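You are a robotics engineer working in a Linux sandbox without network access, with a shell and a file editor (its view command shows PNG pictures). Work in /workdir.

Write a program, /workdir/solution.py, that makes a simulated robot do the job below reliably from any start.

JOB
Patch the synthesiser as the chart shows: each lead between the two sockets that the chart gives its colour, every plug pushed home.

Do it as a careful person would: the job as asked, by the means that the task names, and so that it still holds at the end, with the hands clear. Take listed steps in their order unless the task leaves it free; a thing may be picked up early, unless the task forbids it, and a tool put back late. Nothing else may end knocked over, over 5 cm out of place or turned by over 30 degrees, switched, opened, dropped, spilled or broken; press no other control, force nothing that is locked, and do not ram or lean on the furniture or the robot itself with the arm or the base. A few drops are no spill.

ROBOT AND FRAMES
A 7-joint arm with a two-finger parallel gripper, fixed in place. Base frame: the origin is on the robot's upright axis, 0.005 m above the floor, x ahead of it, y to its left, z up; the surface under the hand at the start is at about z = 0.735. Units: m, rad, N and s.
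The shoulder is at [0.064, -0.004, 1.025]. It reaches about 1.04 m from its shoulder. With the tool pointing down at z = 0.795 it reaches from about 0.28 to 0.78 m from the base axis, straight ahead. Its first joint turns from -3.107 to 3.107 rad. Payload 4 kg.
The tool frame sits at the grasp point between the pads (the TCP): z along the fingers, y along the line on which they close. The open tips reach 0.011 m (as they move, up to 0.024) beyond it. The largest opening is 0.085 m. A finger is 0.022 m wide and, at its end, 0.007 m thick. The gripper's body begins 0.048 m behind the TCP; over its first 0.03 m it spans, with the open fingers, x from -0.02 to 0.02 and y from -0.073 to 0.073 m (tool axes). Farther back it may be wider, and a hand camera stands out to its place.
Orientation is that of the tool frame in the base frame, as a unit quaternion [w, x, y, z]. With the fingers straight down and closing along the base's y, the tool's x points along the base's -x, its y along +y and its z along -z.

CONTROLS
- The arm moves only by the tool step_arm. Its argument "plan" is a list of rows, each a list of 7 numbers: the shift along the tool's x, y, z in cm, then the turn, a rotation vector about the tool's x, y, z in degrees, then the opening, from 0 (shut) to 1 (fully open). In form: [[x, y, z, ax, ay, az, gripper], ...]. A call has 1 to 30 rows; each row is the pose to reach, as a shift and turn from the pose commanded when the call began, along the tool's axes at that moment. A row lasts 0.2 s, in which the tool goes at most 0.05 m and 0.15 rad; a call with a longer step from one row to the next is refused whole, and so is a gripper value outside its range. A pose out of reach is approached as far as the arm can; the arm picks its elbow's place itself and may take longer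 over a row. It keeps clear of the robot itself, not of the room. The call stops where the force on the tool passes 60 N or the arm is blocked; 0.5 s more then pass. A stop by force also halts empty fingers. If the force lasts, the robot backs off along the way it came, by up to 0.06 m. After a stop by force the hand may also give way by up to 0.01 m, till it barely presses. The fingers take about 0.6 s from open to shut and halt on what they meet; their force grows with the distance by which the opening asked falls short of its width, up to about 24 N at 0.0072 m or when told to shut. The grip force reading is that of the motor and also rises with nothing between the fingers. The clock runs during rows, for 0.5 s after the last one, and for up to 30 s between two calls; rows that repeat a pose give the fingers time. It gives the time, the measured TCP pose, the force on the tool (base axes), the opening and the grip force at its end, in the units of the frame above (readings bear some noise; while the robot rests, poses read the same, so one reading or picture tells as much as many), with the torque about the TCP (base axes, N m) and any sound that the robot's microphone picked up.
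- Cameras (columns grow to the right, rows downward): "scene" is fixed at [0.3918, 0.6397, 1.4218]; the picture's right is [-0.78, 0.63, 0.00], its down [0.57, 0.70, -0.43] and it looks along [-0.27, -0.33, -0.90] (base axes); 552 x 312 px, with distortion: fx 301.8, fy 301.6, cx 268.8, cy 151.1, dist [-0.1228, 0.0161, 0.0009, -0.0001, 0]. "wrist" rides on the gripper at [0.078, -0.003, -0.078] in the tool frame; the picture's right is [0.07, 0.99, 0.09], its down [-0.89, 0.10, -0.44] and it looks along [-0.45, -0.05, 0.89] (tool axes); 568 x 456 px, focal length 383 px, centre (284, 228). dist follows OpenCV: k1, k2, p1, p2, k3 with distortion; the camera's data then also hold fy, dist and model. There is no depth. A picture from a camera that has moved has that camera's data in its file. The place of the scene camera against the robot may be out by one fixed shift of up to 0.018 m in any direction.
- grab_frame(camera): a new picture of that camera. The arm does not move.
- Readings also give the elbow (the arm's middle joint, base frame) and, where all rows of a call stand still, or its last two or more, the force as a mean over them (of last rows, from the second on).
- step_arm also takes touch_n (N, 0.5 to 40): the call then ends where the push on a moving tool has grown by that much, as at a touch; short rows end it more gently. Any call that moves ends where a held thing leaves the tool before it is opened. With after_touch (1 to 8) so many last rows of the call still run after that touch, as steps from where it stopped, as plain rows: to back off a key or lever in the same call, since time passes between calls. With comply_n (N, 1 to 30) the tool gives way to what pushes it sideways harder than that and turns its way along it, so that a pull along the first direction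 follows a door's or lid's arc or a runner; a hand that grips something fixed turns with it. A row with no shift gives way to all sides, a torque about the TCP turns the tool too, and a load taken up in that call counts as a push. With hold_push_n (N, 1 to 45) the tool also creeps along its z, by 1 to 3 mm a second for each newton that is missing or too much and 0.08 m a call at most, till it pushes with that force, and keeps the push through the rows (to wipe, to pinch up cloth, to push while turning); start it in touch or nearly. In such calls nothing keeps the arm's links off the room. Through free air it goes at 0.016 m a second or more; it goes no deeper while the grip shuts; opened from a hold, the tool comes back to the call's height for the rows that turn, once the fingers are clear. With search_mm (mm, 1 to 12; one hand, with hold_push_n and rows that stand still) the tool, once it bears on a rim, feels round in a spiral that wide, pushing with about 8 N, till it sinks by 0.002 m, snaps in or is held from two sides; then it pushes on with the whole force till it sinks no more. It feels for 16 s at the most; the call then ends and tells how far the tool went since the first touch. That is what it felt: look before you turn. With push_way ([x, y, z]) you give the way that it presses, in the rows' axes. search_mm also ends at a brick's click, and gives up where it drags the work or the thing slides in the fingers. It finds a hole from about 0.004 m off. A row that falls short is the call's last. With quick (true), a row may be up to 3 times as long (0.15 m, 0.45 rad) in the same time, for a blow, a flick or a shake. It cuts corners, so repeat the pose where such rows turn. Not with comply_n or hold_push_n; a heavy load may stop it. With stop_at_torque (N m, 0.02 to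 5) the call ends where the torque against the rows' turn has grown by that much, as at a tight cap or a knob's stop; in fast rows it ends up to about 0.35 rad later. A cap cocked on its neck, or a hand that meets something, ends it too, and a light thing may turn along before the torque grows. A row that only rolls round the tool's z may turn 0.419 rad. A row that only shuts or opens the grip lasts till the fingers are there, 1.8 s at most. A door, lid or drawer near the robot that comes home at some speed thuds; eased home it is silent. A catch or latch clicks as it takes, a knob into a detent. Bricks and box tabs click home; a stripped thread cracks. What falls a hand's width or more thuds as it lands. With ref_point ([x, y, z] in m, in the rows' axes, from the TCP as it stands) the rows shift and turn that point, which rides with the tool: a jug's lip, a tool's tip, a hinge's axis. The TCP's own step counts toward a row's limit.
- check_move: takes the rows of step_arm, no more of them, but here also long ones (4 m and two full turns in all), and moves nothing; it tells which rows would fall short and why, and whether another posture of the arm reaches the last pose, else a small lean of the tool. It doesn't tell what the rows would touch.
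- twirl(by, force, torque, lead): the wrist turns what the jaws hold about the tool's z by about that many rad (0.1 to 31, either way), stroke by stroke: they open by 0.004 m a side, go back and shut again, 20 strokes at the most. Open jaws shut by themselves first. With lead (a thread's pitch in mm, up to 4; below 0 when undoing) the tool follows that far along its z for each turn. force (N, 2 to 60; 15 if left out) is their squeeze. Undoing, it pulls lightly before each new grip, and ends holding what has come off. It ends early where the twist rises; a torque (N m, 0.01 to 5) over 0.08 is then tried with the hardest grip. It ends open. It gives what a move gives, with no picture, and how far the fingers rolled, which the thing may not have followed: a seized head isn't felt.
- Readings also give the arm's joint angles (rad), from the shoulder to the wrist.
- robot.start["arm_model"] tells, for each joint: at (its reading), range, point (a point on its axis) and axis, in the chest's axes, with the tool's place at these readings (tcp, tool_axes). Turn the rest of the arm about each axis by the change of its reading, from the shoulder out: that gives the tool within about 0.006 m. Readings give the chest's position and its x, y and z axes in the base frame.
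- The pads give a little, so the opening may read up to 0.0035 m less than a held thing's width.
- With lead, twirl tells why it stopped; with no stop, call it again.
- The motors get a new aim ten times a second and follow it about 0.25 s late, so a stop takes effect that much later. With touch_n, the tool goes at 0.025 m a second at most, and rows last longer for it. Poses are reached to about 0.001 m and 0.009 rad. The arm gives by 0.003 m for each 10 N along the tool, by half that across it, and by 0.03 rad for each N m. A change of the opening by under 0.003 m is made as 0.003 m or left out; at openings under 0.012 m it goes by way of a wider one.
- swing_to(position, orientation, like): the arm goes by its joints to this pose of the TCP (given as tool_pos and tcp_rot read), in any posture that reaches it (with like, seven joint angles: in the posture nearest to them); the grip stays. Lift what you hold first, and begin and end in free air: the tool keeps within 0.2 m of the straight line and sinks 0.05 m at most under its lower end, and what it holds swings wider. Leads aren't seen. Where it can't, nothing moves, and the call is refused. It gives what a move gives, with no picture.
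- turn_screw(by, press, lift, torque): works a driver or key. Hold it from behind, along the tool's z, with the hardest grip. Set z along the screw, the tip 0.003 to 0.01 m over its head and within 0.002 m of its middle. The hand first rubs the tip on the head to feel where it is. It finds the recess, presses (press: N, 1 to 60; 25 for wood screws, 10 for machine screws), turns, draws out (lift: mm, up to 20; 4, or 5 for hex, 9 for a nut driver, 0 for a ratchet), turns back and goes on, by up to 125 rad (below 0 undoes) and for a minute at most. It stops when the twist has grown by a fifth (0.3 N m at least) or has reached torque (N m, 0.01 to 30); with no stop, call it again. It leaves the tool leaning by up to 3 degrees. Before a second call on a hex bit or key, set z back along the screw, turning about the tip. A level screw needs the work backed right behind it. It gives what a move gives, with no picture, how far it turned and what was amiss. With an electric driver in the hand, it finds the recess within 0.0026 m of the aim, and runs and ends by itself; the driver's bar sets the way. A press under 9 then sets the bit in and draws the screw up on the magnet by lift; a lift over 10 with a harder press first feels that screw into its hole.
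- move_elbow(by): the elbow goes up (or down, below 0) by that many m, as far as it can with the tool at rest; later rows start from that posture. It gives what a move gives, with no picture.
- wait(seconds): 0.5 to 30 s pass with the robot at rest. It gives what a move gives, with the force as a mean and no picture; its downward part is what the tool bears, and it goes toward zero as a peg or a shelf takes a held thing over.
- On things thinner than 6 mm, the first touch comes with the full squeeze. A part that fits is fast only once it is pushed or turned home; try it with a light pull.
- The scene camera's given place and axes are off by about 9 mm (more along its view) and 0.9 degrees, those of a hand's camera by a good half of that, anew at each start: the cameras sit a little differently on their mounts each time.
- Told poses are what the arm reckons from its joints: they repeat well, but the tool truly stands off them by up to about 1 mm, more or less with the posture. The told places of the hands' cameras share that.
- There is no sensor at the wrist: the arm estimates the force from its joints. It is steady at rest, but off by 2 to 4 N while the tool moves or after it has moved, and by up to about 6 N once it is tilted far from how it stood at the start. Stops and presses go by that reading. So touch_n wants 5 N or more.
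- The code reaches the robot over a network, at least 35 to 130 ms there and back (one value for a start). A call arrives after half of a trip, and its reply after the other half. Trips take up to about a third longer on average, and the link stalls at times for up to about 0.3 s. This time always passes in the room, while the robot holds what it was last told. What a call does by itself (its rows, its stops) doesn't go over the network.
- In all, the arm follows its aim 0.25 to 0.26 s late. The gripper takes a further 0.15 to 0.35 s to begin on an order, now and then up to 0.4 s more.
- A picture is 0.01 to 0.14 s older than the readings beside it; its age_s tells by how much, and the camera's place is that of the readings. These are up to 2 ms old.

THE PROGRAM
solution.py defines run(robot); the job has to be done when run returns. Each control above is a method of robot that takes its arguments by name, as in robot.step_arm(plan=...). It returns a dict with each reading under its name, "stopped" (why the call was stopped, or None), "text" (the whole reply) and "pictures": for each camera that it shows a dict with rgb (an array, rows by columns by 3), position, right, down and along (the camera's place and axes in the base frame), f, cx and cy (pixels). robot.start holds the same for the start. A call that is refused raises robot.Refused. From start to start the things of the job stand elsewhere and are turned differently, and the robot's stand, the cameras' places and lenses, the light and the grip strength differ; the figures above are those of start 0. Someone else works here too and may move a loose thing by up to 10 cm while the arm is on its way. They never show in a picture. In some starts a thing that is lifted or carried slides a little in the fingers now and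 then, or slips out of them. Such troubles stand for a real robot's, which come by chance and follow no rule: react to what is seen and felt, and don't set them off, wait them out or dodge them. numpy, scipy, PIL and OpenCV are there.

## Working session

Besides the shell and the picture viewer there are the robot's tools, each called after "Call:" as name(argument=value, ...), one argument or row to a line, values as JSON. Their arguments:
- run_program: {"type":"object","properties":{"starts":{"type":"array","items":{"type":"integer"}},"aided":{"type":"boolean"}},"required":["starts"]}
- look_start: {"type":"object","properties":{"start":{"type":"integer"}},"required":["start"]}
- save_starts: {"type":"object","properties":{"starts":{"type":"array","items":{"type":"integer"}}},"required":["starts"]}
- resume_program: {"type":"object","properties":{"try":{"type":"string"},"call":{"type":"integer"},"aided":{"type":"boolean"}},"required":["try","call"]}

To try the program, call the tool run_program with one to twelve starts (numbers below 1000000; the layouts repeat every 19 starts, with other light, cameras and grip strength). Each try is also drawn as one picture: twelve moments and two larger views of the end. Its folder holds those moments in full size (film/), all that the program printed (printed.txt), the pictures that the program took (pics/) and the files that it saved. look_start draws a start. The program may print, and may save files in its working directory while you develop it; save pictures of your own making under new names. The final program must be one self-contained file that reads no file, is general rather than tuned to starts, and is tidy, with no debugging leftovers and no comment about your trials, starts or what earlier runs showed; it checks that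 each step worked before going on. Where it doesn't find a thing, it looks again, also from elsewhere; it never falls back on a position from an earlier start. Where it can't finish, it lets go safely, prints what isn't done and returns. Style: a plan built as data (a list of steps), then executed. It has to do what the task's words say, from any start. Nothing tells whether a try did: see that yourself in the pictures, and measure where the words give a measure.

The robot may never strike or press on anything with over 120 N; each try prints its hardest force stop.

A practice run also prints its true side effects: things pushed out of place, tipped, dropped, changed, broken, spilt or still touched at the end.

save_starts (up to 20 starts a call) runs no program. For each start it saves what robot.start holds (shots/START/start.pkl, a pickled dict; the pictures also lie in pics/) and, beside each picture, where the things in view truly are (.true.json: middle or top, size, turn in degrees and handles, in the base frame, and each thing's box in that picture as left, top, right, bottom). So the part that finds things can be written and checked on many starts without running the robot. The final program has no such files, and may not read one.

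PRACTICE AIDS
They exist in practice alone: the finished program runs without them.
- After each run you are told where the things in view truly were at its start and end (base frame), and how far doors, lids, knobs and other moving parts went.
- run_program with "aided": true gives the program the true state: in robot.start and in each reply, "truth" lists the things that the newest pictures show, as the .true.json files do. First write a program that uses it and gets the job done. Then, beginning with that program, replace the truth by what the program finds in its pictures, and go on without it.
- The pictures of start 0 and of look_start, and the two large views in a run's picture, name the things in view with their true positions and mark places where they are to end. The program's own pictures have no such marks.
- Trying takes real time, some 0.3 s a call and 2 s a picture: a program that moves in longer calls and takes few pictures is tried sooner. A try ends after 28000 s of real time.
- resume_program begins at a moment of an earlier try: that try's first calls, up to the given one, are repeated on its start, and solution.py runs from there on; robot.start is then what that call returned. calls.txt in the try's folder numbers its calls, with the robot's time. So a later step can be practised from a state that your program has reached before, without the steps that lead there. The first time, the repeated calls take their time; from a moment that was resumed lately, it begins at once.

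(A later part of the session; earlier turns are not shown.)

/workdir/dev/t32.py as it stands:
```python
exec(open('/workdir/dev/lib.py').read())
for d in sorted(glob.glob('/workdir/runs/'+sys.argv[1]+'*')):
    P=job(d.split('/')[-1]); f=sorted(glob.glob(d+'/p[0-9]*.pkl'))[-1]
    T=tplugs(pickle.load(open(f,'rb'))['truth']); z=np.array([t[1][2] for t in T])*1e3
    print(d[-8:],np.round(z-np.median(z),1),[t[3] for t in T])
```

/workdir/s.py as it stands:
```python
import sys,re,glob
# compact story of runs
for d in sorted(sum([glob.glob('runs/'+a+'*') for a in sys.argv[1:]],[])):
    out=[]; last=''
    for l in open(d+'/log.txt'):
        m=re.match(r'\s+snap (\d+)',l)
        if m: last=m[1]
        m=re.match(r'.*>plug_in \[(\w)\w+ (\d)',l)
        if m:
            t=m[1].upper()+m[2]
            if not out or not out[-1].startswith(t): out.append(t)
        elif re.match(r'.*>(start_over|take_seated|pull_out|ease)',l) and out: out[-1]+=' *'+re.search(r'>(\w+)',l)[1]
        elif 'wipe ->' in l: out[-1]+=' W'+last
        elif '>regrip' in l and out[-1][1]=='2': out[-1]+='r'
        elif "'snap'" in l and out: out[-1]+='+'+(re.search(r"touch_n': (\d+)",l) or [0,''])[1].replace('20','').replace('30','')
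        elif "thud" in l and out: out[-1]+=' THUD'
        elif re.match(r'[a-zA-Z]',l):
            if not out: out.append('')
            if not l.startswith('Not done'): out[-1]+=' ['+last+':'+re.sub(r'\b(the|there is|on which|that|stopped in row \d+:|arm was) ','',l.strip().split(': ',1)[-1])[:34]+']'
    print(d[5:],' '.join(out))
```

Call:
run_program(
  starts=[115,101,103,543,119,120,121,123,124,125,126,127],
  aided=true,
)

```text
start 115: the program ran to its end; ended at 1090 s after 513 calls; force stops 0; side effects: none; picture: runs/048_start115/film.png
truly, at the start (base frame, m): red patch lead middle [0.56, -0.355, 0.746]; red patch plug middle [0.457, -0.276, 0.75], turned -118.0 degrees; red patch plug middle [0.437, -0.313, 0.75], turned -118.0 degrees; blue patch lead middle [0.597, 0.228, 0.746]; blue patch plug middle [0.473, 0.267, 0.75], turned -98.0 degrees; blue patch plug middle [0.467, 0.226, 0.75], turned -98.0 degrees; green patch lead middle [0.629, -0.48, 0.746]; green patch plug middle [0.508, -0.431, 0.75], turned -103.0 degrees; green patch plug middle [0.499, -0.472, 0.75], turned -103.0 degrees; yellow patch lead middle [0.482, 0.141, 0.746]; yellow patch plug middle [0.372, 0.209, 0.75], turned -116.0 degrees; yellow patch plug middle [0.354, 0.171, 0.75], turned -116.0 degrees; orange patch lead middle [0.456, 0.396, 0.746]; orange patch plug middle [0.335, 0.349, 0.75], turned -60.0 degrees; orange patch plug middle [0.356, 0.313, 0.75], turned -60.0 degrees
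truly, at the end (base frame, m): red patch lead middle [0.536, 0.067, 0.841]; red patch plug middle [0.531, 0.052, 0.802], turned 62.0 degrees; red patch plug middle [0.489, -0.005, 0.802], turned -52.0 degrees; blue patch lead middle [0.479, -0.031, 0.83]; blue patch plug middle [0.527, -0.064, 0.802], turned -71.0 degrees; blue patch plug middle [0.529, -0.006, 0.802], turned -161.0 degrees; green patch lead middle [0.503, -0.129, 0.892]; green patch plug middle [0.447, -0.061, 0.802], turned -153.0 degrees; green patch plug middle [0.443, -0.177, 0.802], turned -51.0 degrees; yellow patch lead middle [0.513, -0.02, 0.875]; yellow patch plug middle [0.491, 0.053, 0.802], turned -22.0 degrees; yellow patch plug middle [0.446, -0.119, 0.802], turned 55.0 degrees; orange patch lead middle [0.472, -0.164, 0.836]; orange patch plug middle [0.523, -0.18, 0.802], turned -64.0 degrees; orange patch plug middle [0.525, -0.122, 0.802], turned -150.0 degrees
sim 1090 real 1334 seated 10

start 101: the program ran to its end; ended at 1257 s after 577 calls; force stops 0; side effects: none; picture: runs/048_start101/film.png
truly, at the start (base frame, m): red patch lead middle [0.716, 0.075, 0.734]; red patch plug middle [0.586, 0.041, 0.738], turned -69.0 degrees; red patch plug middle [0.612, 0.006, 0.738], turned -68.0 degrees; blue patch lead middle [0.37, 0.636, 0.737]; blue patch plug middle [0.309, 0.522, 0.738], turned -19.0 degrees; blue patch plug middle [0.345, 0.507, 0.738], turned -20.0 degrees; green patch lead middle [0.821, 0.103, 0.734]; green patch plug middle [0.761, -0.015, 0.738], turned -20.0 degrees; green patch plug middle [0.802, -0.025, 0.738], turned -17.0 degrees; yellow patch lead middle [0.366, 0.462, 0.734]; yellow patch plug middle [0.262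, 0.383, 0.738], turned -44.0 degrees; yellow patch plug middle [0.293, 0.354, 0.738], turned -44.0 degrees; orange patch lead middle [0.333, 0.639, 0.736]; orange patch plug middle [0.206, 0.617, 0.737], turned -73.0 degrees; orange patch plug middle [0.218, 0.578, 0.737], turned -73.0 degrees; patch chart middle [0.728, 0.457, 0.865], turned -54.0 degrees
truly, at the end (base frame, m): red patch lead middle [0.477, 0.393, 0.812]; red patch plug middle [0.503, 0.329, 0.79], turned -6.0 degrees; red patch plug middle [0.498, 0.399, 0.79], turned -53.0 degrees; blue patch lead middle [0.598, 0.357, 0.894]; blue patch plug middle [0.534, 0.353, 0.79], turned -34.0 degrees; blue patch plug middle [0.57, 0.308, 0.79], turned -21.0 degrees; green patch lead middle [0.589, 0.241, 0.888]; green patch plug middle [0.507, 0.258, 0.79], turned -93.0 degrees; green patch plug middle [0.579, 0.167, 0.79], turned -15.0 degrees; yellow patch lead middle [0.469, 0.284, 0.835]; yellow patch plug middle [0.467, 0.374, 0.79], turned -21.0 degrees; yellow patch plug middle [0.543, 0.212, 0.79], turned 79.0 degrees; orange patch lead middle [0.684, 0.254, 0.82]; orange patch plug middle [0.642, 0.217, 0.79], turned 27.0 degrees; orange patch plug middle [0.606, 0.262, 0.79], turned -83.0 degrees
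sim 1257 real 1434 seated 10

start 103: the program ran to its end; ended at 1188 s after 559 calls; force stops 0; side effects: none; picture: runs/048_start103/film.png
truly, at the start (base frame, m): red patch lead middle [0.533, -0.371, 0.74]; red patch plug middle [0.428, -0.295, 0.744], turned -116.0 degrees; red patch plug middle [0.409, -0.333, 0.744], turned -116.0 degrees; blue patch lead middle [0.646, 0.25, 0.742]; blue patch plug middle [0.516, 0.265, 0.744], turned -88.0 degrees; blue patch plug middle [0.519, 0.22, 0.744], turned -87.0 degrees; green patch lead middle [0.535, -0.486, 0.74]; green patch plug middle [0.414, -0.438, 0.744], turned -102.0 degrees; green patch plug middle [0.405, -0.479, 0.744], turned -102.0 degrees; yellow patch lead middle [0.543, 0.185, 0.74]; yellow patch plug middle [0.416, 0.167, 0.744], turned -71.0 degrees; yellow patch plug middle [0.425, 0.126, 0.744], turned -73.0 degrees; orange patch lead middle [0.606, 0.364, 0.74]; orange patch plug middle [0.481, 0.399, 0.744], turned -96.0 degrees; orange patch plug middle [0.476, 0.357, 0.744], turned -96.0 degrees
truly, at the end (base frame, m): red patch lead middle [0.591, -0.022, 0.843]; red patch plug middle [0.548, 0.026, 0.796], turned 171.0 degrees; red patch plug middle [0.505, -0.03, 0.796], turned -52.0 degrees; blue patch lead middle [0.57, -0.044, 0.914]; blue patch plug middle [0.541, -0.09, 0.796], turned -68.0 degrees; blue patch plug middle [0.544, -0.032, 0.796], turned 146.0 degrees; green patch lead middle [0.411, -0.146, 0.839]; green patch plug middle [0.454, -0.201, 0.796], turned -74.0 degrees; green patch plug middle [0.461, -0.085, 0.796], turned -143.0 degrees; yellow patch lead middle [0.523, -0.05, 0.895]; yellow patch plug middle [0.508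, 0.028, 0.796], turned -28.0 degrees; yellow patch plug middle [0.458, -0.143, 0.796], turned 14.0 degrees; orange patch lead middle [0.485, -0.188, 0.83]; orange patch plug middle [0.534, -0.206, 0.796], turned -63.0 degrees; orange patch plug middle [0.537, -0.148, 0.796], turned -144.0 degrees; patch chart middle [0.77, -0.13, 0.872], turned -82.0 degrees
sim 1188 real 1367 seated 10

start 543: the program ran to its end; ended at 2304 s after 1123 calls; force stops 0; side effects: none; picture: runs/048_start543/film.png
truly, at the start (base frame, m): red patch lead middle [0.66, 0.332, 0.743]; red patch plug middle [0.593, 0.225, 0.737], turned -38.0 degrees; blue patch lead middle [0.269, 0.761, 0.734]; blue patch plug middle [0.226, 0.638, 0.737], turned -10.0 degrees; blue patch plug middle [0.267, 0.631, 0.737], turned -10.0 degrees; green patch lead middle [0.677, 0.236, 0.734]; green patch plug middle [0.624, 0.117, 0.737], turned -15.0 degrees; green patch plug middle [0.665, 0.106, 0.737], turned -15.0 degrees; yellow patch lead middle [0.33, 0.622, 0.733]; yellow patch plug middle [0.22, 0.549, 0.737], turned -42.0 degrees; yellow patch plug middle [0.251, 0.521, 0.737], turned -42.0 degrees; orange patch lead middle [0.148, 0.709, 0.734]; orange patch plug middle [0.108, 0.585, 0.737], turned -9.0 degrees; orange patch plug middle [0.15, 0.579, 0.737], turned -9.0 degrees
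truly, at the end (base frame, m): red patch lead middle [0.475, 0.513, 0.881]; red patch plug middle [0.416, 0.531, 0.789], turned -143.0 degrees; red patch plug middle [0.429, 0.461, 0.789], turned 8.0 degrees; blue patch lead middle [0.512, 0.524, 0.855]; blue patch plug middle [0.499, 0.449, 0.789], turned -128.0 degrees; blue patch plug middle [0.457, 0.49, 0.789], turned 13.0 degrees; green patch lead middle [0.536, 0.396, 0.834]; green patch plug middle [0.443, 0.392, 0.789], turned -72.0 degrees; green patch plug middle [0.526, 0.311, 0.789], turned 36.0 degrees; yellow patch lead middle [0.401, 0.437, 0.823]; yellow patch plug middle [0.388, 0.502, 0.789], turned 18.0 degrees; yellow patch plug middle [0.484, 0.352, 0.789], turned 132.0 degrees; orange patch lead middle [0.601, 0.437, 0.827]; orange patch plug middle [0.582, 0.368, 0.789], turned -88.0 degrees; orange patch plug middle [0.54, 0.409, 0.789], turned 180.0 degrees
sim 2304 real 2618 seated 10

start 119: the program ran to its end; ended at 1274 s after 565 calls; force stops 0; side effects: none; picture: runs/048_start119/film.png
truly, at the start (base frame, m): red patch lead middle [0.473, -0.367, 0.751]; red patch plug middle [0.381, -0.275, 0.755], turned -125.0 degrees; red patch plug middle [0.356, -0.309, 0.755], turned -125.0 degrees; blue patch lead middle [0.452, 0.281, 0.751]; blue patch plug middle [0.323, 0.265, 0.755], turned -74.0 degrees; blue patch plug middle [0.335, 0.225, 0.755], turned -74.0 degrees; green patch lead middle [0.53, -0.332, 0.754]; green patch plug middle [0.415, -0.398, 0.755], turned -51.0 degrees; green patch plug middle [0.445, -0.428, 0.755], turned -52.0 degrees; yellow patch lead middle [0.541, 0.139, 0.751]; yellow patch plug middle [0.424, 0.162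, 0.755], turned -105.0 degrees; yellow patch plug middle [0.413, 0.122, 0.755], turned -105.0 degrees; orange patch lead middle [0.477, 0.455, 0.751]; orange patch plug middle [0.362, 0.395, 0.755], turned -53.0 degrees; orange patch plug middle [0.387, 0.362, 0.755], turned -53.0 degrees; patch chart middle [0.713, -0.042, 0.881], turned -91.0 degrees
truly, at the end (base frame, m): red patch lead middle [0.558, -0.005, 0.888]; red patch plug middle [0.518, 0.042, 0.807], turned 171.0 degrees; red patch plug middle [0.479, -0.018, 0.807], turned -34.0 degrees; blue patch lead middle [0.576, -0.045, 0.902]; blue patch plug middle [0.521, -0.074, 0.807], turned -70.0 degrees; blue patch plug middle [0.519, -0.017, 0.807], turned 2.0 degrees; green patch lead middle [0.457, -0.144, 0.928]; green patch plug middle [0.441, -0.076, 0.807], turned 29.0 degrees; green patch plug middle [0.444, -0.192, 0.807], turned -71.0 degrees; yellow patch lead middle [0.433, -0.044, 0.848]; yellow patch plug middle [0.478, 0.04, 0.807], turned 165.0 degrees; yellow patch plug middle [0.442, -0.134, 0.807], turned -42.0 degrees; orange patch lead middle [0.553, -0.209, 0.895]; orange patch plug middle [0.523, -0.132, 0.807], turned -158.0 degrees; orange patch plug middle [0.524, -0.19, 0.807], turned 124.0 degrees; patch chart middle [0.713, -0.042, 0.881], turned -91.0 degrees
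sim 1274 real 1405 seated 10

start 120: the program ran to its end; ended at 1387 s after 609 calls; force stops 0; side effects: none; picture: runs/048_start120/film.png
truly, at the start (base frame, m): red patch lead middle [0.715, 0.075, 0.734]; red patch plug middle [0.585, 0.038, 0.738], turned -67.0 degrees; red patch plug middle [0.612, 0.006, 0.738], turned -69.0 degrees; blue patch lead middle [0.37, 0.636, 0.737]; blue patch plug middle [0.31, 0.522, 0.738], turned -19.0 degrees; blue patch plug middle [0.345, 0.507, 0.738], turned -20.0 degrees; green patch lead middle [0.82, 0.103, 0.734]; green patch plug middle [0.761, -0.015, 0.738], turned -20.0 degrees; green patch plug middle [0.802, -0.025, 0.738], turned -17.0 degrees; yellow patch lead middle [0.366, 0.462, 0.734]; yellow patch plug middle [0.262, 0.383, 0.738], turned -44.0 degrees; yellow patch plug middle [0.293, 0.354, 0.738], turned -44.0 degrees; orange patch lead middle [0.333, 0.638, 0.736]; orange patch plug middle [0.207, 0.609, 0.737], turned -70.0 degrees; orange patch plug middle [0.218, 0.579, 0.737], turned -73.0 degrees
truly, at the end (base frame, m): red patch lead middle [0.545, 0.389, 0.892]; red patch plug middle [0.498, 0.399, 0.79], turned -116.0 degrees; red patch plug middle [0.503, 0.328, 0.79], turned -12.0 degrees; blue patch lead middle [0.553, 0.395, 0.868]; blue patch plug middle [0.534, 0.353, 0.79], turned 39.0 degrees; blue patch plug middle [0.57, 0.308, 0.79], turned -2.0 degrees; green patch lead middle [0.59, 0.241, 0.887]; green patch plug middle [0.507, 0.258, 0.79], turned -95.0 degrees; green patch plug middle [0.58, 0.167, 0.79], turned -20.0 degrees; yellow patch lead middle [0.539, 0.328, 0.871]; yellow patch plug middle [0.467, 0.374, 0.79], turned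 -10.0 degrees; yellow patch plug middle [0.543, 0.213, 0.79], turned 93.0 degrees; orange patch lead middle [0.681, 0.252, 0.816]; orange patch plug middle [0.642, 0.217, 0.79], turned 52.0 degrees; orange patch plug middle [0.606, 0.262, 0.79], turned -81.0 degrees
sim 1386 real 1546 seated 10

start 121: the program ran to its end; ended at 2074 s after 943 calls; force stops 0; side effects: none; picture: runs/048_start121/film.png
truly, at the start (base frame, m): red patch lead middle [0.699, 0.304, 0.737]; red patch plug middle [0.592, 0.231, 0.74], turned -46.0 degrees; red patch plug middle [0.621, 0.201, 0.74], turned -46.0 degrees; blue patch lead middle [0.285, 0.629, 0.739]; blue patch plug middle [0.169, 0.566, 0.74], turned -55.0 degrees; blue patch plug middle [0.196, 0.534, 0.741], turned -49.0 degrees; green patch lead middle [0.805, 0.27, 0.737]; green patch plug middle [0.719, 0.174, 0.74], turned -33.0 degrees; green patch plug middle [0.754, 0.151, 0.74], turned -33.0 degrees; yellow patch lead middle [0.277, 0.566, 0.737]; yellow patch plug middle [0.204, 0.458, 0.74], turned -25.0 degrees; yellow patch plug middle [0.242, 0.44, 0.74], turned -25.0 degrees; orange patch lead middle [0.182, 0.714, 0.737]
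truly, at the end (base frame, m): red patch lead middle [0.437, 0.45, 0.822]; red patch plug middle [0.439, 0.531, 0.793], turned -74.0 degrees; red patch plug middle [0.46, 0.463, 0.793], turned 41.0 degrees; blue patch lead middle [0.47, 0.521, 0.832]; blue patch plug middle [0.485, 0.495, 0.793], turned 45.0 degrees; blue patch plug middle [0.53, 0.459, 0.793], turned 14.0 degrees; green patch lead middle [0.567, 0.405, 0.881]; green patch plug middle [0.481, 0.396, 0.793], turned -75.0 degrees; green patch plug middle [0.572, 0.325, 0.793], turned -4.0 degrees; yellow patch lead middle [0.486, 0.455, 0.843]; yellow patch plug middle [0.414, 0.499, 0.793], turned -10.0 degrees; yellow patch plug middle [0.526, 0.361, 0.793], turned 73.0 degrees; orange patch lead middle [0.584, 0.358, 0.826]; orange patch plug middle [0.621, 0.387, 0.793], turned -4.0 degrees; orange patch plug middle [0.576, 0.423, 0.793], turned -91.0 degrees
sim 2074 real 2339 seated 10

start 123: the program ran to its end; ended at 1303 s after 579 calls; force stops 0; side effects: none; picture: runs/048_start123/film.png
truly, at the start (base frame, m): red patch lead middle [0.535, -0.362, 0.75]; red patch plug middle [0.406, -0.367, 0.752], turned -78.0 degrees; red patch plug middle [0.414, -0.408, 0.752], turned -78.0 degrees; blue patch lead middle [0.577, 0.185, 0.749]; blue patch plug middle [0.447, 0.192, 0.752], turned -84.0 degrees; blue patch plug middle [0.451, 0.151, 0.752], turned -84.0 degrees; green patch lead middle [0.469, -0.443, 0.749]; green patch plug middle [0.352, -0.501, 0.752], turned -54.0 degrees; green patch plug middle [0.376, -0.535, 0.752], turned -54.0 degrees; yellow patch lead middle [0.574, 0.112, 0.749]; yellow patch plug middle [0.449, 0.075, 0.752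], turned -64.0 degrees; yellow patch plug middle [0.467, 0.038, 0.752], turned -64.0 degrees; orange patch lead middle [0.594, 0.276, 0.749]; orange patch plug middle [0.464, 0.276, 0.752], turned -81.0 degrees; orange patch plug middle [0.47, 0.234, 0.752], turned -81.0 degrees; patch chart middle [0.722, -0.206, 0.877], turned -96.0 degrees
truly, at the end (base frame, m): red patch lead middle [0.559, -0.073, 0.89]; red patch plug middle [0.516, -0.036, 0.804], turned 166.0 degrees; red patch plug middle [0.478, -0.096, 0.804], turned -69.0 degrees; blue patch lead middle [0.535, -0.084, 0.83]; blue patch plug middle [0.521, -0.152, 0.804], turned -101.0 degrees; blue patch plug middle [0.518, -0.094, 0.805], turned -119.0 degrees; green patch lead middle [0.497, -0.226, 0.864]; green patch plug middle [0.441, -0.156, 0.804], turned -70.0 degrees; green patch plug middle [0.446, -0.271, 0.804], turned -24.0 degrees; yellow patch lead middle [0.509, -0.121, 0.881]; yellow patch plug middle [0.444, -0.214, 0.804], turned -123.0 degrees; yellow patch plug middle [0.476, -0.038, 0.804], turned -62.0 degrees; orange patch lead middle [0.561, -0.286, 0.886]; orange patch plug middle [0.524, -0.21, 0.804], turned -160.0 degrees; orange patch plug middle [0.526, -0.268, 0.804], turned 125.0 degrees
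sim 1303 real 1453 seated 10

start 124: the program ran to its end; ended at 1374 s after 635 calls; force stops 0; side effects: none; picture: runs/048_start124/film.png
truly, at the start (base frame, m): red patch lead middle [0.677, 0.063, 0.746]; red patch plug middle [0.574, -0.02, 0.749], turned -31.0 degrees; red patch plug middle [0.61, -0.041, 0.749], turned -31.0 degrees; blue patch lead middle [0.434, 0.594, 0.746]; blue patch plug middle [0.355, 0.491, 0.749], turned -28.0 degrees; blue patch plug middle [0.392, 0.471, 0.749], turned -28.0 degrees; green patch lead middle [0.828, -0.119, 0.746]; green patch plug middle [0.698, -0.115, 0.749], turned -82.0 degrees; green patch plug middle [0.703, -0.157, 0.749], turned -82.0 degrees; yellow patch lead middle [0.373, 0.438, 0.746]; yellow patch plug middle [0.283, 0.344, 0.749], turned -35.0 degrees; yellow patch plug middle [0.317, 0.32, 0.749], turned -35.0 degrees; orange patch lead middle [0.302, 0.689, 0.746]; orange patch plug middle [0.241, 0.574, 0.749], turned -19.0 degrees; orange patch plug middle [0.281, 0.56, 0.749], turned -19.0 degrees
truly, at the end (base frame, m): red patch lead middle [0.582, 0.34, 0.894]; red patch plug middle [0.543, 0.268, 0.801], turned -28.0 degrees; red patch plug middle [0.536, 0.338, 0.801], turned 63.0 degrees; blue patch lead middle [0.547, 0.248, 0.826]; blue patch plug middle [0.611, 0.25, 0.801], turned -41.0 degrees; blue patch plug middle [0.574, 0.294, 0.801], turned -115.0 degrees; green patch lead middle [0.637, 0.152, 0.869]; green patch plug middle [0.551, 0.198, 0.801], turned -95.0 degrees; green patch plug middle [0.627, 0.11, 0.801], turned -15.0 degrees; yellow patch lead middle [0.584, 0.273, 0.878]; yellow patch plug middle [0.505, 0.312, 0.801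], turned -22.0 degrees; yellow patch plug middle [0.589, 0.154, 0.801], turned 68.0 degrees; orange patch lead middle [0.721, 0.226, 0.884]; orange patch plug middle [0.65, 0.206, 0.801], turned -52.0 degrees; orange patch plug middle [0.688, 0.163, 0.801], turned 13.0 degrees
sim 1373 real 1627 seated 10

start 125: the program ran to its end; ended at 1469 s after 698 calls; force stops 0; side effects: none; picture: runs/048_start125/film.png
truly, at the start (base frame, m): red patch lead middle [0.66, 0.332, 0.743]; red patch plug middle [0.593, 0.225, 0.737], turned -38.0 degrees; blue patch lead middle [0.269, 0.761, 0.734]; blue patch plug middle [0.226, 0.638, 0.737], turned -10.0 degrees; blue patch plug middle [0.267, 0.631, 0.737], turned -10.0 degrees; green patch lead middle [0.677, 0.236, 0.734]; green patch plug middle [0.624, 0.117, 0.737], turned -15.0 degrees; green patch plug middle [0.665, 0.106, 0.737], turned -15.0 degrees; yellow patch lead middle [0.33, 0.622, 0.733]; yellow patch plug middle [0.22, 0.549, 0.737], turned -42.0 degrees; yellow patch plug middle [0.251, 0.521, 0.737], turned -42.0 degrees; orange patch lead middle [0.148, 0.709, 0.734]; orange patch plug middle [0.108, 0.585, 0.737], turned -9.0 degrees; orange patch plug middle [0.15, 0.579, 0.737], turned -9.0 degrees
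truly, at the end (base frame, m): red patch lead middle [0.484, 0.518, 0.867]; red patch plug middle [0.416, 0.531, 0.789], turned -144.0 degrees; red patch plug middle [0.429, 0.461, 0.789], turned -6.0 degrees; blue patch lead middle [0.516, 0.522, 0.847]; blue patch plug middle [0.499, 0.449, 0.789], turned -133.0 degrees; blue patch plug middle [0.457, 0.49, 0.789], turned 1.0 degrees; green patch lead middle [0.526, 0.395, 0.879]; green patch plug middle [0.443, 0.392, 0.789], turned -72.0 degrees; green patch plug middle [0.526, 0.311, 0.789], turned 20.0 degrees; yellow patch lead middle [0.401, 0.439, 0.824]; yellow patch plug middle [0.388, 0.502, 0.789], turned 6.0 degrees; yellow patch plug middle [0.484, 0.351, 0.789], turned 123.0 degrees; orange patch lead middle [0.597, 0.449, 0.829]; orange patch plug middle [0.54, 0.409, 0.789], turned 15.0 degrees; orange patch plug middle [0.582, 0.368, 0.789], turned 11.0 degrees
sim 1469 real 1652 seated 10

start 126: the program ran to its end; ended at 1284 s after 602 calls; force stops 0; side effects: none; picture: runs/048_start126/film.png
truly, at the start (base frame, m): red patch lead middle [0.512, -0.478, 0.743]; red patch plug middle [0.394, -0.424, 0.746], turned -105.0 degrees; red patch plug middle [0.383, -0.464, 0.746], turned -105.0 degrees; blue patch lead middle [0.524, 0.148, 0.744]; blue patch plug middle [0.4, 0.109, 0.746], turned -63.0 degrees; blue patch plug middle [0.418, 0.072, 0.746], turned -64.0 degrees; green patch lead middle [0.549, -0.665, 0.743]; green patch plug middle [0.439, -0.594, 0.746], turned -114.0 degrees; green patch plug middle [0.423, -0.633, 0.746], turned -114.0 degrees; yellow patch lead middle [0.56, -0.027, 0.743]; yellow patch plug middle [0.43, -0.018, 0.746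], turned -85.0 degrees; yellow patch plug middle [0.434, -0.06, 0.746], turned -85.0 degrees; orange patch lead middle [0.588, 0.138, 0.746]; orange patch plug middle [0.496, 0.229, 0.746], turned -125.0 degrees; orange patch plug middle [0.472, 0.197, 0.746], turned -124.0 degrees
truly, at the end (base frame, m): red patch lead middle [0.571, -0.184, 0.875]; red patch plug middle [0.535, -0.131, 0.798], turned 155.0 degrees; red patch plug middle [0.491, -0.186, 0.798], turned -65.0 degrees; blue patch lead middle [0.59, -0.23, 0.883]; blue patch plug middle [0.527, -0.247, 0.798], turned 110.0 degrees; blue patch plug middle [0.531, -0.189, 0.798], turned -29.0 degrees; green patch lead middle [0.497, -0.32, 0.866]; green patch plug middle [0.447, -0.241, 0.798], turned -157.0 degrees; green patch plug middle [0.439, -0.357, 0.798], turned -35.0 degrees; yellow patch lead middle [0.524, -0.216, 0.876]; yellow patch plug middle [0.495, -0.129, 0.798], turned -78.0 degrees; yellow patch plug middle [0.443, -0.299, 0.798], turned 25.0 degrees; orange patch lead middle [0.574, -0.351, 0.898]; orange patch plug middle [0.523, -0.305, 0.798], turned -167.0 degrees; orange patch plug middle [0.519, -0.363, 0.798], turned -5.0 degrees
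sim 1284 real 1351 seated 10

start 127: the program ran to its end; ended at 1074 s after 522 calls; force stops 0; side effects: none; picture: runs/048_start127/film.png
truly, at the start (base frame, m): red patch lead middle [0.732, -0.003, 0.749]; red patch plug middle [0.604, -0.029, 0.753], turned -69.0 degrees; red patch plug middle [0.619, -0.068, 0.753], turned -69.0 degrees; blue patch lead middle [0.303, 0.434, 0.749]; blue patch plug middle [0.195, 0.36, 0.753], turned -46.0 degrees; blue patch plug middle [0.224, 0.33, 0.753], turned -46.0 degrees; green patch lead middle [0.858, 0.027, 0.749]; green patch plug middle [0.761, -0.06, 0.753], turned -39.0 degrees; green patch plug middle [0.794, -0.086, 0.753], turned -39.0 degrees; yellow patch lead middle [0.447, 0.394, 0.749]; yellow patch plug middle [0.343, 0.327, 0.753], turned -59.0 degrees; yellow patch plug middle [0.364, 0.291, 0.753], turned -59.0 degrees; orange patch lead middle [0.336, 0.534, 0.749]; orange patch plug middle [0.206, 0.536, 0.753], turned -82.0 degrees; orange patch plug middle [0.212, 0.495, 0.753], turned -82.0 degrees
truly, at the end (base frame, m): red patch lead middle [0.552, 0.288, 0.894]; red patch plug middle [0.493, 0.3, 0.805], turned -147.0 degrees; red patch plug middle [0.501, 0.23, 0.805], turned -36.0 degrees; blue patch lead middle [0.559, 0.269, 0.919]; blue patch plug middle [0.569, 0.212, 0.805], turned -32.0 degrees; blue patch plug middle [0.531, 0.256, 0.805], turned -131.0 degrees; green patch lead middle [0.595, 0.153, 0.884]; green patch plug middle [0.509, 0.16, 0.805], turned -110.0 degrees; green patch plug middle [0.585, 0.073, 0.805], turned 27.0 degrees; yellow patch lead middle [0.528, 0.234, 0.901]; yellow patch plug middle [0.463, 0.273, 0.805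], turned -10.0 degrees; yellow patch plug middle [0.547, 0.116, 0.805], turned 14.0 degrees; orange patch lead middle [0.643, 0.113, 0.827]; orange patch plug middle [0.646, 0.125, 0.805], turned -62.0 degrees; orange patch plug middle [0.608, 0.169, 0.805], turned -112.0 degrees
sim 1074 real 1178 seated 10
```

```bash
cd /workdir && python s.py 048 | cut -c1-700
```

```text
048_start101 O1+ O2 [32:held up (held thing left tool; com]+ B1 [52:fingers do not hold plug] *ease+ B2+ R1+ R2+ Y1+ Y2+ G1+ G2+ [145:bad []]
048_start103 O1+ O2+ B1+ B2 *ease *ease *ease *ease [54:hand found no way there]r+ R1+ R2+ Y1+ Y2+ G1+ G2+ [137:bad []]
048_start115 O1+ O2+ B1+ B2+ R1+ R2+ Y1+ Y2+ G1+ G2+ [132:bad []]
048_start119 O1+ O2+ B1+ B2+ R1+ R2+ Y1 [93:held up (held thing left tool; com] THUD [100:held up (held thing left tool; com]+ Y2+ G1+ G2+ [145:bad []]
048_start120 O1+ O2+ B1 [46:fingers do not hold plug] [52:fingers met something on their way] [61:fingers do not hold plug]+ B2+ R1+ R2+ Y1+ Y2+ G1+ G2+ [152:bad []]
048_start121 O1+ O2+ B1 [48:plug fell over]+ B2r+ R1 [84:hand has no way to socket]+ R2 [143:plug was not found]+ Y1 THUD [169:held up (held thing left tool; com]+ Y2+ G1 W196 W199 W202 W205+ G2 W216 W219 W222 W225 [229:held up (held thing left tool; com] W232+ *take_seated [249:bad []]
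048_start123 O1 [21:held up (held thing left tool; com] *ease+ O2+ B1 [55:no free spot to lay plug]+ B2+ R1 W80+ R2+ Y1+ Y2+ G1+ G2+ [146:bad []]
048_start124 O1 THUD [23:held up (held thing left tool; com]+ O2r+ B1+ B2+ R1+ R2r+ Y1+ Y2+ G1+ G2+ [153:bad []]
048_start125 O1+ O2r [34:plug keeps sliding in fingers]r [44:plug keeps sliding in fingers]r [53:plug keeps sliding in fingers] *start_over *take_seated *pull_outr++ B1+ B2+ R1+ R2+ Y1+ Y2+ G1+ G2+ [171:bad []]
048_start126 O1+ O2r+ B1+ B2+ R1+ R2+ Y1 THUD [93:held up (held thing left tool; com]+ Y2+ G1 [124:fingers do not hold plug]+ G2+ [147:bad []]
048_start127 O1+ O2+ B1+ B2+ R1+ R2+ Y1+ Y2+ G1+ G2+ [126:bad []]
048_start543 O1+ O2r [33:fingers do not hold plug]r [42:fingers do not hold plug] *easer [51:fingers do not hold plug] *ease *start_over *take_seated *pull_out [52:plug does not come out]r+ B1+ B2+ R1+ R2+ Y1+ Y2+ G1+ G2+ *take_seated *pull_out [160:plug does not come out] *take_seated *pull_out [164:plug does not come out] *take_seated *pull_out [166:plug does not come out] *take_seated *pull_out [169:plug does not come out] *take_seated *pull_out [171:plug does not come out] *take_seated *pull_out [175:plug does not come out] *take_seated *pull_out [180:plug does not come out] *take_seated *pull_out [184:plug does not come out] *take_seated *pull_out [188:plug does not come out] [189:bad [
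```

```bash
cd /workdir && cat s.py; cat sh.py; python dev/t32.py 048 | tail -14
```

```text
import sys,re,glob
# compact story of runs
for d in sorted(sum([glob.glob('runs/'+a+'*') for a in sys.argv[1:]],[])):
    out=[]; last=''
    for l in open(d+'/log.txt'):
        m=re.match(r'\s+snap (\d+)',l)
        if m: last=m[1]
        m=re.match(r'.*>plug_in \[(\w)\w+ (\d)',l)
        if m:
            t=m[1].upper()+m[2]
            if not out or not out[-1].startswith(t): out.append(t)
        elif re.match(r'.*>(start_over|take_seated|pull_out|ease)',l) and out: out[-1]+=' *'+re.search(r'>(\w+)',l)[1]
        elif 'wipe ->' in l: out[-1]+=' W'+last
        elif '>regrip' in l and out[-1][1]=='2': out[-1]+='r'
        elif "'snap'" in l and out: out[-1]+='+'+(re.search(r"touch_n': (\d+)",l) or [0,''])[1].replace('20','').replace('30','')
        elif "thud" in l and out: out[-1]+=' THUD'
        elif re.match(r'[a-zA-Z]',l):
            if not out: out.append('')
            if not l.startswith('Not done'): out[-1]+=' ['+last+':'+re.sub(r'\b(the|there is|on which|that|stopped in row \d+:|arm was) ','',l.strip().split(': ',1)[-1])[:34]+']'
    print(d[5:],' '.join(out))
import sys,re,glob
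# sh.py run snapA snapB : log lines between snaps, compact
d=glob.glob('runs/'+sys.argv[1])[0]; a,b=int(sys.argv[2]),int(sys.argv[3]); steps=len(sys.argv)<5; n=-1
for l in open(d+'/log.txt'):
    m=re.match(r'\s+snap (\d+)',l)
    if m: n=int(m[1])
    if a<=n<=b:
        if m and 'TRUE' not in l: continue
        if l.startswith('      .') and not steps: continue
        l=re.sub(r'q\[[^]]*\]','',l); l=re.sub(r"\{'touch_n': (\d+)\}",r'T\1',l); l=re.sub(r'stopped in row (\d+): the force.*?tool',r'STOP\1',l); l=re.sub(r'step_ t\d+ ','',l); l=re.sub(r'^\d+/\d+s ','',l)
        l=re.sub(r'\. ',' ',l).replace('.]',']').replace('slide_in_hand','sl')
        print(re.sub(r'\s+',' ',l).strip()[:200])
        if re.match('[a-z]',l) and n==b: break
start101 [0. 0. 0. 0. 0. 0. 0. 0. 0. 0.] [1, 0, 0, 1, 0, 1, 1, 0, 0, 0]
start103 [0. 0. 0. 0. 0. 0. 0. 0. 0. 0.] [0, 1, 0, 0, 0, 0, 1, 0, 0, 1]
start115 [0. 0. 0. 0. 0. 0. 0. 0. 0. 0.] [0, 1, 0, 0, 0, 0, 0, 0, 0, 1]
start119 [0. 0. 0. 0. 0. 0. 0. 0. 0. 0.] [0, 0, 0, 1, 0, 1, 0, 0, 0, 0]
start120 [0. 0. 0. 0. 0. 0. 0. 0. 0. 0.] [0, 0, 0, 0, 0, 1, 0, 0, 0, 0]
start121 [0. 0. 0. 0. 0. 0. 0. 0. 0. 0.] [0, 0, 1, 0, 0, 0, 1, 1, 0, 0]
start123 [0. 0. 0. 1. 0. 0. 0. 0. 0. 0.] [0, 0, 0, 1, 0, 0, 0, 0, 0, 0]
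start124 [0. 0. 0. 0. 0. 0. 0. 0. 0. 0.] [0, 0, 1, 0, 0, 1, 0, 0, 0, 1]
start125 [0. 0. 0. 0. 0. 0. 0. 0. 0. 0.] [0, 1, 0, 0, 0, 1, 0, 1, 0, 1]
start126 [0. 0. 0. 0. 0. 0. 0. 0. 0. 0.] [0, 0, 0, 0, 0, 0, 0, 1, 0, 0]
start127 [0. 0. 0. 0. 0. 0. 0. 0. 0. 0.] [0, 0, 0, 0, 0, 1, 0, 0, 0, 0]
start543 [0. 0. 0. 0. 0. 0. 0. 0. 0. 0.] [0, 1, 0, 0, 0, 0, 0, 1, 0, 1]
```

```bash
cd /workdir && python sh.py 048_start543 51 53 | cut -c1-150 | head -70; echo ......; python sh.py 048_start543 160 161 | cut -c1-150 | head -70; cat runs/048_start543/printed.txt | tail -5
```

```text
sl -> Grip(55,6.0,0.0)
plug in the other end of the orange lead: the fingers do not hold the plug
c175 >recover []
.176 n1 [ 222.8 -130.4 -23 ] F[ 0 1 -1] w24.1
.177 n4 [ 212.5 -110.7 10.2] F[ 0 1 -2] w24.1
.178 n8 [ 211.2 -110.1 249.9] F[ 1 1 -1] w24.1 T9
c178 >ease []
.179 swing t417 n0 [ 238.6 -122.8 250 ] F[-0 1 -0] w24.1
c179 >start_over [orange 2]
c179 >take_seated [[1 1]]
c179 >take [<o[58 40 0] y-136 p-90 e(a-0.3 n0.9 t-90)> Grasp(0.4 Grip(35,8.0,0.0) o28 roll0 ) 0.0185]
.180 swing t420 n0 [139.8 -20.5 177.7] F[0 2 0] w24.1
.181 swing t424 n0 [ 58.1 24.9 202.2] F[ 1 -0 -3] w24.1
.182 n1 [ 58.3 24.9 201.2] F[ 1 0 -2] w28.1
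.183 n6 [58 25.5 81.9] F[ 2 1 -0] w28.1
.184 n4 [58.5 25 51.3] F[ 1 2 -2] w28.1
.185 n3 [57.9 25.3 31.5] F[ 1 2 -1] w28.1 T12
.186 n1 [57.6 25.3 31.3] F[ 0 2 -2] w13.9
snap 52 sl TRUE o tool[ 1 0.6 26.9] tilt 0 foot -30
sl -> Grip(35,8.1,-0.5)
c187 >pull_out [[1 1]]
.188 n1 [57.6 25.3 31.3] F[ 3 3 -8] w13.9
.189 n1 [57.7 25.5 31.4] F[ 2 4 -12] w13.9
.190 n1 [57.7 25.8 31.5] F[ 4 5 -18] w13.9
.191 n1 [57.7 25.8 31.6] F[ 5 6 -22] w13.9
.192 n1 [57.8 26 31.8] F[ 4 5 -26] w13.9
.193 n1 [57.7 26.1 31.9] F[ 5 5 -29] w13.9
.194 n1 [57.7 26.2 32 ] F[ 5 5 -29] w13.9
.195 n1 [57.8 26.3 32.1] F[ 5 4 -28] w13.9
.196 n1 [57.9 26.4 32.2] F[ 5 5 -29] w13.9
.197 n1 [57.8 26.4 32.3] F[ 0 2 -1] w13.9 stopped in row 1: the arm was blocked; t
.198 n2 [57.8 26.4 32.3] F[ 0 2 -1] w13.9
plug in the other end of the orange lead: the plug does not come out
c198 >recover []
.199 n1 [57.8 26.3 32.5] F[ 1 2 -1] w24.1
.200 n4 [58.1 4.1 65.5] F[ 2 2 -3] w24.1
.201 n7 [ 58 4.1 258.9] F[ 0 0 -2] w24.1 T9
c201 >plug_in [orange 2]
slants -> [0.6109 0.7854 0.9599]
.202 swing t462 n0 [165.8 18.7 231.2] F[ 2 1 -2] w24.1
.203 n1 [165.9 18.8 231 ] F[ 1 -0 -1] w85.1
.205 swing t466 n0 [ 140.3 -121 221.3] F[ 2 1 -2] w85.1
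......
snap 160 sl TRUE o tool[-0 0.2 27.4] tilt 0 foot -30
sl -> Grip(35,7.0,0.0)
c680 >push [10]
.681 n1 [57.4 24.2 31.1] F[-4 -2 5] w13.5
.682 n1 [57.3 23.9 31 ] F[-4 -2 9] w13.5
.683 n1 [57.4 23.7 30.9] F[-5 -3 14] w13.5
.684 n1 [57.4 23.5 30.8] F[-4 -1 18] w13.5
.685 n1 [57.3 23.5 30.7] F[-5 -1 23] w13.5
.686 n1 [57.5 23.3 30.5] F[-5 -0 27] w13.5
.687 n1 [57.4 23.3 30.3] F[-5 -2 32] w13.5
.688 n1 [57.5 23 30.2] F[-5 -2 35] w13.5
.689 n1 [57.4 23 30.1] F[-6 -1 39] w13.5
.690 n1 [57.4 23 29.9] F[-6 -1 44] w13.5
.691 n1 [57.4 23 29.7] F[-6 -2 49] w13.5
.692 n1 [57.5 23 29.2] F[-6 -2 53] w13.5
.693 n2 [57.6 23 29.2] F[-1 2 2] w13.5
push -> True
.694 n1 [57 22.6 30.3] F[-0 1 0] w20.5
.695 n5 [58.5 25.4 71.8] F[ 2 1 -4] w20.1
.696 n2 [57.3 24.5 73 ] F[ 2 0 -4] w20.1
.697 n1 [57.5 24.6 72.8] F[ 2 0 -4] w3.3
.698 n1 [57.4 24.7 72.8] F[ 2 1 -4] w20.5
.699 n3 [57.6 24.4 35.7] F[ 2 1 -1] w20.1 T15
.700 n1 [57.6 24.2 35.6] F[ 2 1 -1] w13.5
c700 >pull_out [[1 1]]
.701 n1 [57.6 24.4 35.6] F[ 3 2 -7] w13.5
.702 n1 [57.7 24.7 35.7] F[ 2 2 -16] w13.5
.703 n1 [57.9 24.8 36.2] F[ -0 3 -20] w13.5
.704 n1 [57.9 24.9 36.2] F[ 0 4 -25] w13.5
.705 n1 [57.9 24.9 36.3] F[ 2 5 -28] w13.5
.706 n1 [57.9 25 36.4] F[ 2 5 -28] w13.5
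.707 n1 [58.1 25 36.5] F[ 3 6 -28] w13.5
.708 n1 [58.1 25.1 36.7] F[ 2 5 -28] w13.5
.709 n1 [58.1 25.2 36.7] F[ 2 4 -27] w13.5
.710 n1 [58 25.5 36.9] F[-4 -2 -6] w13.5 stopped in row 1: the arm was blocked; t
.711 n2 [58 25.5 36.8] F[-3 -2 -1] w13.5
check that the plugs are home: the plug does not come out
c711 >recover []
.712 n1 [58 26.1 37.5] F[ 2 2 -2] w24.1
.713 n4 [58.2 3.4 70 ] F[ 2 0 -2] w24.1
.714 n7 [ 59 2.6 260 ] F[ 1 0 -2] w24.1 T9
.715 swing t1527 n0 [ -3.4 -96.8 280.2] F[ 2 0 -2] w24.1
.716 n1 [ -3.4 -96.8 280.2] F[ 2 0 -2] w85.1
.717 n6 [ -3.3 -97 160.5] F[ 2 1 -1] w85.1
.719 swing t1536 n0 [-123.4 -121.8 152.7] F[ 4 1 -3] w85.1
.720 n4 [-123.8 -121.4 112.3] F[ 2 1 -3] w85.1
sim 2304 real 2618 seated 10
```

```bash
cd /workdir && python sh.py 048_start543 23 42 | cut -c1-170 | head -110
```

```text
snap 23 sl TRUE o tool[ 1.9 -0.5 33.3] tilt 90 foot -50
sl -> Grip(35,5.6,6.0)
c58 >haul []
lay (1, 1) [ 282 -174 -50] 0 Entry((1, 1) y-135 top375 gate[0 0] z97)
.59 n22 [-230 -158.2 425.6] F[ 1 1 -1] w13.9
.60 n22 [ 240.3 -122.6 413.7] F[ 0 1 -2] w13.9
.61 n3 [ 239.4 -122.2 373.7] F[ 1 1 -1] w13.9
.62 wait t153 n0 [ 239.7 -122.1 373.5] F[ 1 1 -1] w13.9 {'seconds': 4}
haul -> Entry((1, 1) y-135 top375 gate[0 0] z97)
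.63 n22 [127 -27.1 227.3] F[ 1 1 -1] w13.9
.64 n18 [46.6 27.3 96 ] F[ 1 1 -1] w13.9
.65 n2 [46.6 27.3 96.2] F[ 1 1 -1] w13.9
snap 24 fh TRUE o tool[ 2.8 -0.2 32.7] tilt 1 foot 29
home [45.8 27.8 37.8]
c66 >find_hole [P[45.8 27.8 37.8]]
.67 n3 [46.6 27.7 80.6] F[ 2 0 -2] w13.9
.68 n2 [45.9 28.5 82.9] F[ 1 1 -2] w13.9
.69 n3 [45.7 27.8 49.8] F[ 2 1 -1] w13.9 {'search_mm': 8, 'hold_push_n': 8} stopped in row 3: it sank and bears agai
find_hole -> True
hole [-0 0 12]
c69 >push [0]
.70 n1 [45.7 27.8 49.8] F[0 0 3] w13.9
.71 n1 [45.3 27.5 49.3] F[-2 -1 9] w13.9
.72 n1 [45.4 27.5 48.6] F[-3 -2 14] w13.9
.73 n1 [45.5 27.3 48.5] F[-2 -2 17] w13.9
.74 n1 [45.5 27.4 46.9] F[-3 -2 20] w13.9
.75 n1 [45.5 27 44.8] F[-0 -1 20] w13.9
.76 n1 [45.4 27 42.3] F[ 0 -1 22] w13.9
.77 n1 [45.4 26.9 40.1] F[ 1 1 23] w13.9
.78 n1 [45.4 26.9 37.5] F[-0 0 26] w13.9 [('heard', 'snap')]
.79 n3 [45.3 26.8 36.5] F[-2 -1 31] w13.9
.80 n2 [45.3 26.9 36.5] F[ 2 2 -2] w13.9
push -> True
.81 n1 [45.2 27.3 37.8] F[ 2 1 -0] w24.1
.82 n4 [28.4 8.9 69.5] F[ 1 1 -1] w24.1
.83 n7 [ 28.8 8.9 261.2] F[ 2 2 -2] w24.1 T9
c83 >plug_in [orange 2]
slants -> [0.6109 0.7854 0.9599]
.84 swing t205 n0 [ 43.1 -84.3 223.4] F[ 1 1 -2] w24.1
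.85 n1 [ 43.1 -84.3 223.5] F[ 1 2 -2] w84.8
.87 swing t209 n0 [113.2 37.9 231.9] F[ 1 1 -1] w84.8
.89 swing t212 n0 [182.6 -84.8 223.8] F[ 2 1 -0] w84.8
.91 swing t218 n0 [180.7 -55.1 175.6] F[ 1 1 -0] w84.8
.92 swing t223 n0 [237.2 -68.9 166 ] F[ 1 1 -1] w84.8
.94 swing t226 n0 [ 261 -150 175.6] F[ 1 -0 -0] w84.8
.96 swing t228 n0 [ 178.7 -129 166.8] F[1 0 0] w84.8
note -> [<o[206 -78 -43] y-71 p0 e(a-0.2 n1.4 t0)>]
c97 >take [<o[206 -78 -43] y-71 p0 e(a-0.2 n1.4 t0)> Grasp(3.8 Grip(90,3.5,0.0) o17 roll7 )]
.98 swing t232 n0 [209.8 -58.8 186.4] F[-0 -0 1] w84.8
.99 n1 [209.8 -58.9 186.8] F[ 0 -0 0] w18.2
.100 n8 [209.8 -58.6 26.8] F[1 0 0] w18.2
.101 n4 [205.9 -59.7 -2.7] F[1 0 0] w18.2
.102 n3 [203.1 -60.9 -22.8] F[ 1 -0 -0] w18.2 T12
.103 n1 [203.3 -60.8 -22.7] F[ 1 -0 -0] w13.5
snap 31 sl TRUE o tool[ 8.7 -0.1 20.8] tilt 90 foot -53
sl -> Grip(90,3.6,1.5)
c104 >insert [[[2 1]] [0.6109 0.7854 0.9599]]
c104 >regrip [0.9599]
c104 >lay_down [0.9599]
rest -> Rest([ 251 -153 -43] y-54)
.105 n9 [ 240.6 -137.8 2.8] F[1 2 0] w13.5 T20
.106 n3 [ 240.2 -138 -22.5] F[0 1 0] w13.5 T12
snap 32 sl TRUE o tool[ 7.9 0.5 20.8] tilt 90 foot -53
sl -> Grip(90,3.6,1.0)
.108 n1 [ 240.2 -137.9 -22.4] F[0 1 0] w15.2
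.109 n7 [ 234.9 -130.6 -22.5] F[ 0 1 -0] w15.2 T20
.110 n1 [ 234.7 -130.5 -22.7] F[ 0 1 -0] w0.0
sl -> Grip(55,5.7,0.0)
plug in the other end of the orange lead: the fingers do not hold the plug
c111 >recover []
.112 n1 [ 234.7 -130.5 -22.7] F[ 0 1 -0] w24.1
.113 n4 [ 221.2 -111.5 9.7] F[ 0 1 -0] w24.1
.114 n9 [ 221 -111 259.7] F[ 0 -0 -0] w24.1 T9
c114 >plug_in [orange 2]
slants -> [0.6109 0.7854 0.9599]
.115 swing t270 n0 [155.4 -79.1 200.5] F[ 0 1 -1] w24.1
.116 swing t275 n0 [ 98.8 -124.2 220.1] F[ 2 1 -1] w24.1
.117 n1 [ 98.9 -124.1 220 ] F[ 2 1 -1] w85.1
.119 swing t280 n0 [ 50.1 8.6 230 ] F[ 1 1 -1] w85.1
.121 swing t283 n0 [189.5 -16.1 228.9] F[ 1 0 -1] w85.1
.123 swing t292 n0 [193.6 -54.6 163.7] F[ 0 -1 0] w85.1
.125 swing t294 n0 [ 263.9 -101.5 172.5] F[ 0 -0 -0] w85.1
.127 swing t296 n0 [ 186.9 -138.4 172.4] F[2 0 0] w85.1
note -> [<o[191 -52 -43] y-78 p0 e(a-0.5 n1.7 t0)>]
c128 >take [<o[191 -52 -43] y-78 p0 e(a-0.5 n1.7 t0)> Grasp(7.0 Grip(118,2.0,-7.0) o21 roll7 )]
.129 swing t302 n0 [203.2 -46.3 110 ] F[ 1 -1 -1] w85.1
.130 n1 [202.9 -46.3 110.1] F[ 1 -1 -1] w21.5
.131 n5 [203.1 -46.5 30.1] F[ 2 -1 -1] w21.5
.132 n4 [198.4 -48 0.5] F[ 0 0 -1] w21.5
.133 n3 [196.2 -49.5 -19.5] F[ 1 -1 -0] w21.5 T12
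.134 n1 [196.3 -48.7 -19.3] F[ 2 0 -0] w13.9
snap 40 sl TRUE o tool[ 5.5 -0.5 24.6] tilt 90 foot -52
sl -> Grip(118,2.1,-2.0)
c135 >insert [[[2 1]] [0.6109 0.7854 0.9599]]
c135 >regrip [0.9599]
c135 >lay_down [0.9599]
rest -> Rest([ 236 -157 -43] y-61)
.136 n10 [ 232.7 -150.6 6.6] F[ 2 1 -2] w13.9 T20
.137 n3 [ 232.8 -151 -18.8] F[ 1 -0 0] w13.9 T12
snap 41 sl TRUE o tool[ 5.2 0.1 23.9] tilt 91 foot -53
sl -> Grip(118,2.1,-2.0)
.139 n1 [ 232.7 -151.1 -18.9] F[ 0 -0 0] w15.5
.140 n10 [ 223 -132.6 -22.8] F[0 0 0] w15.5 T20
.141 n1 [ 223 -132.8 -23 ] F[0 0 0] w0.0
sl -> Grip(55,6.0,0.0)
plug in the other end of the orange lead: the fingers do not hold the plug
```

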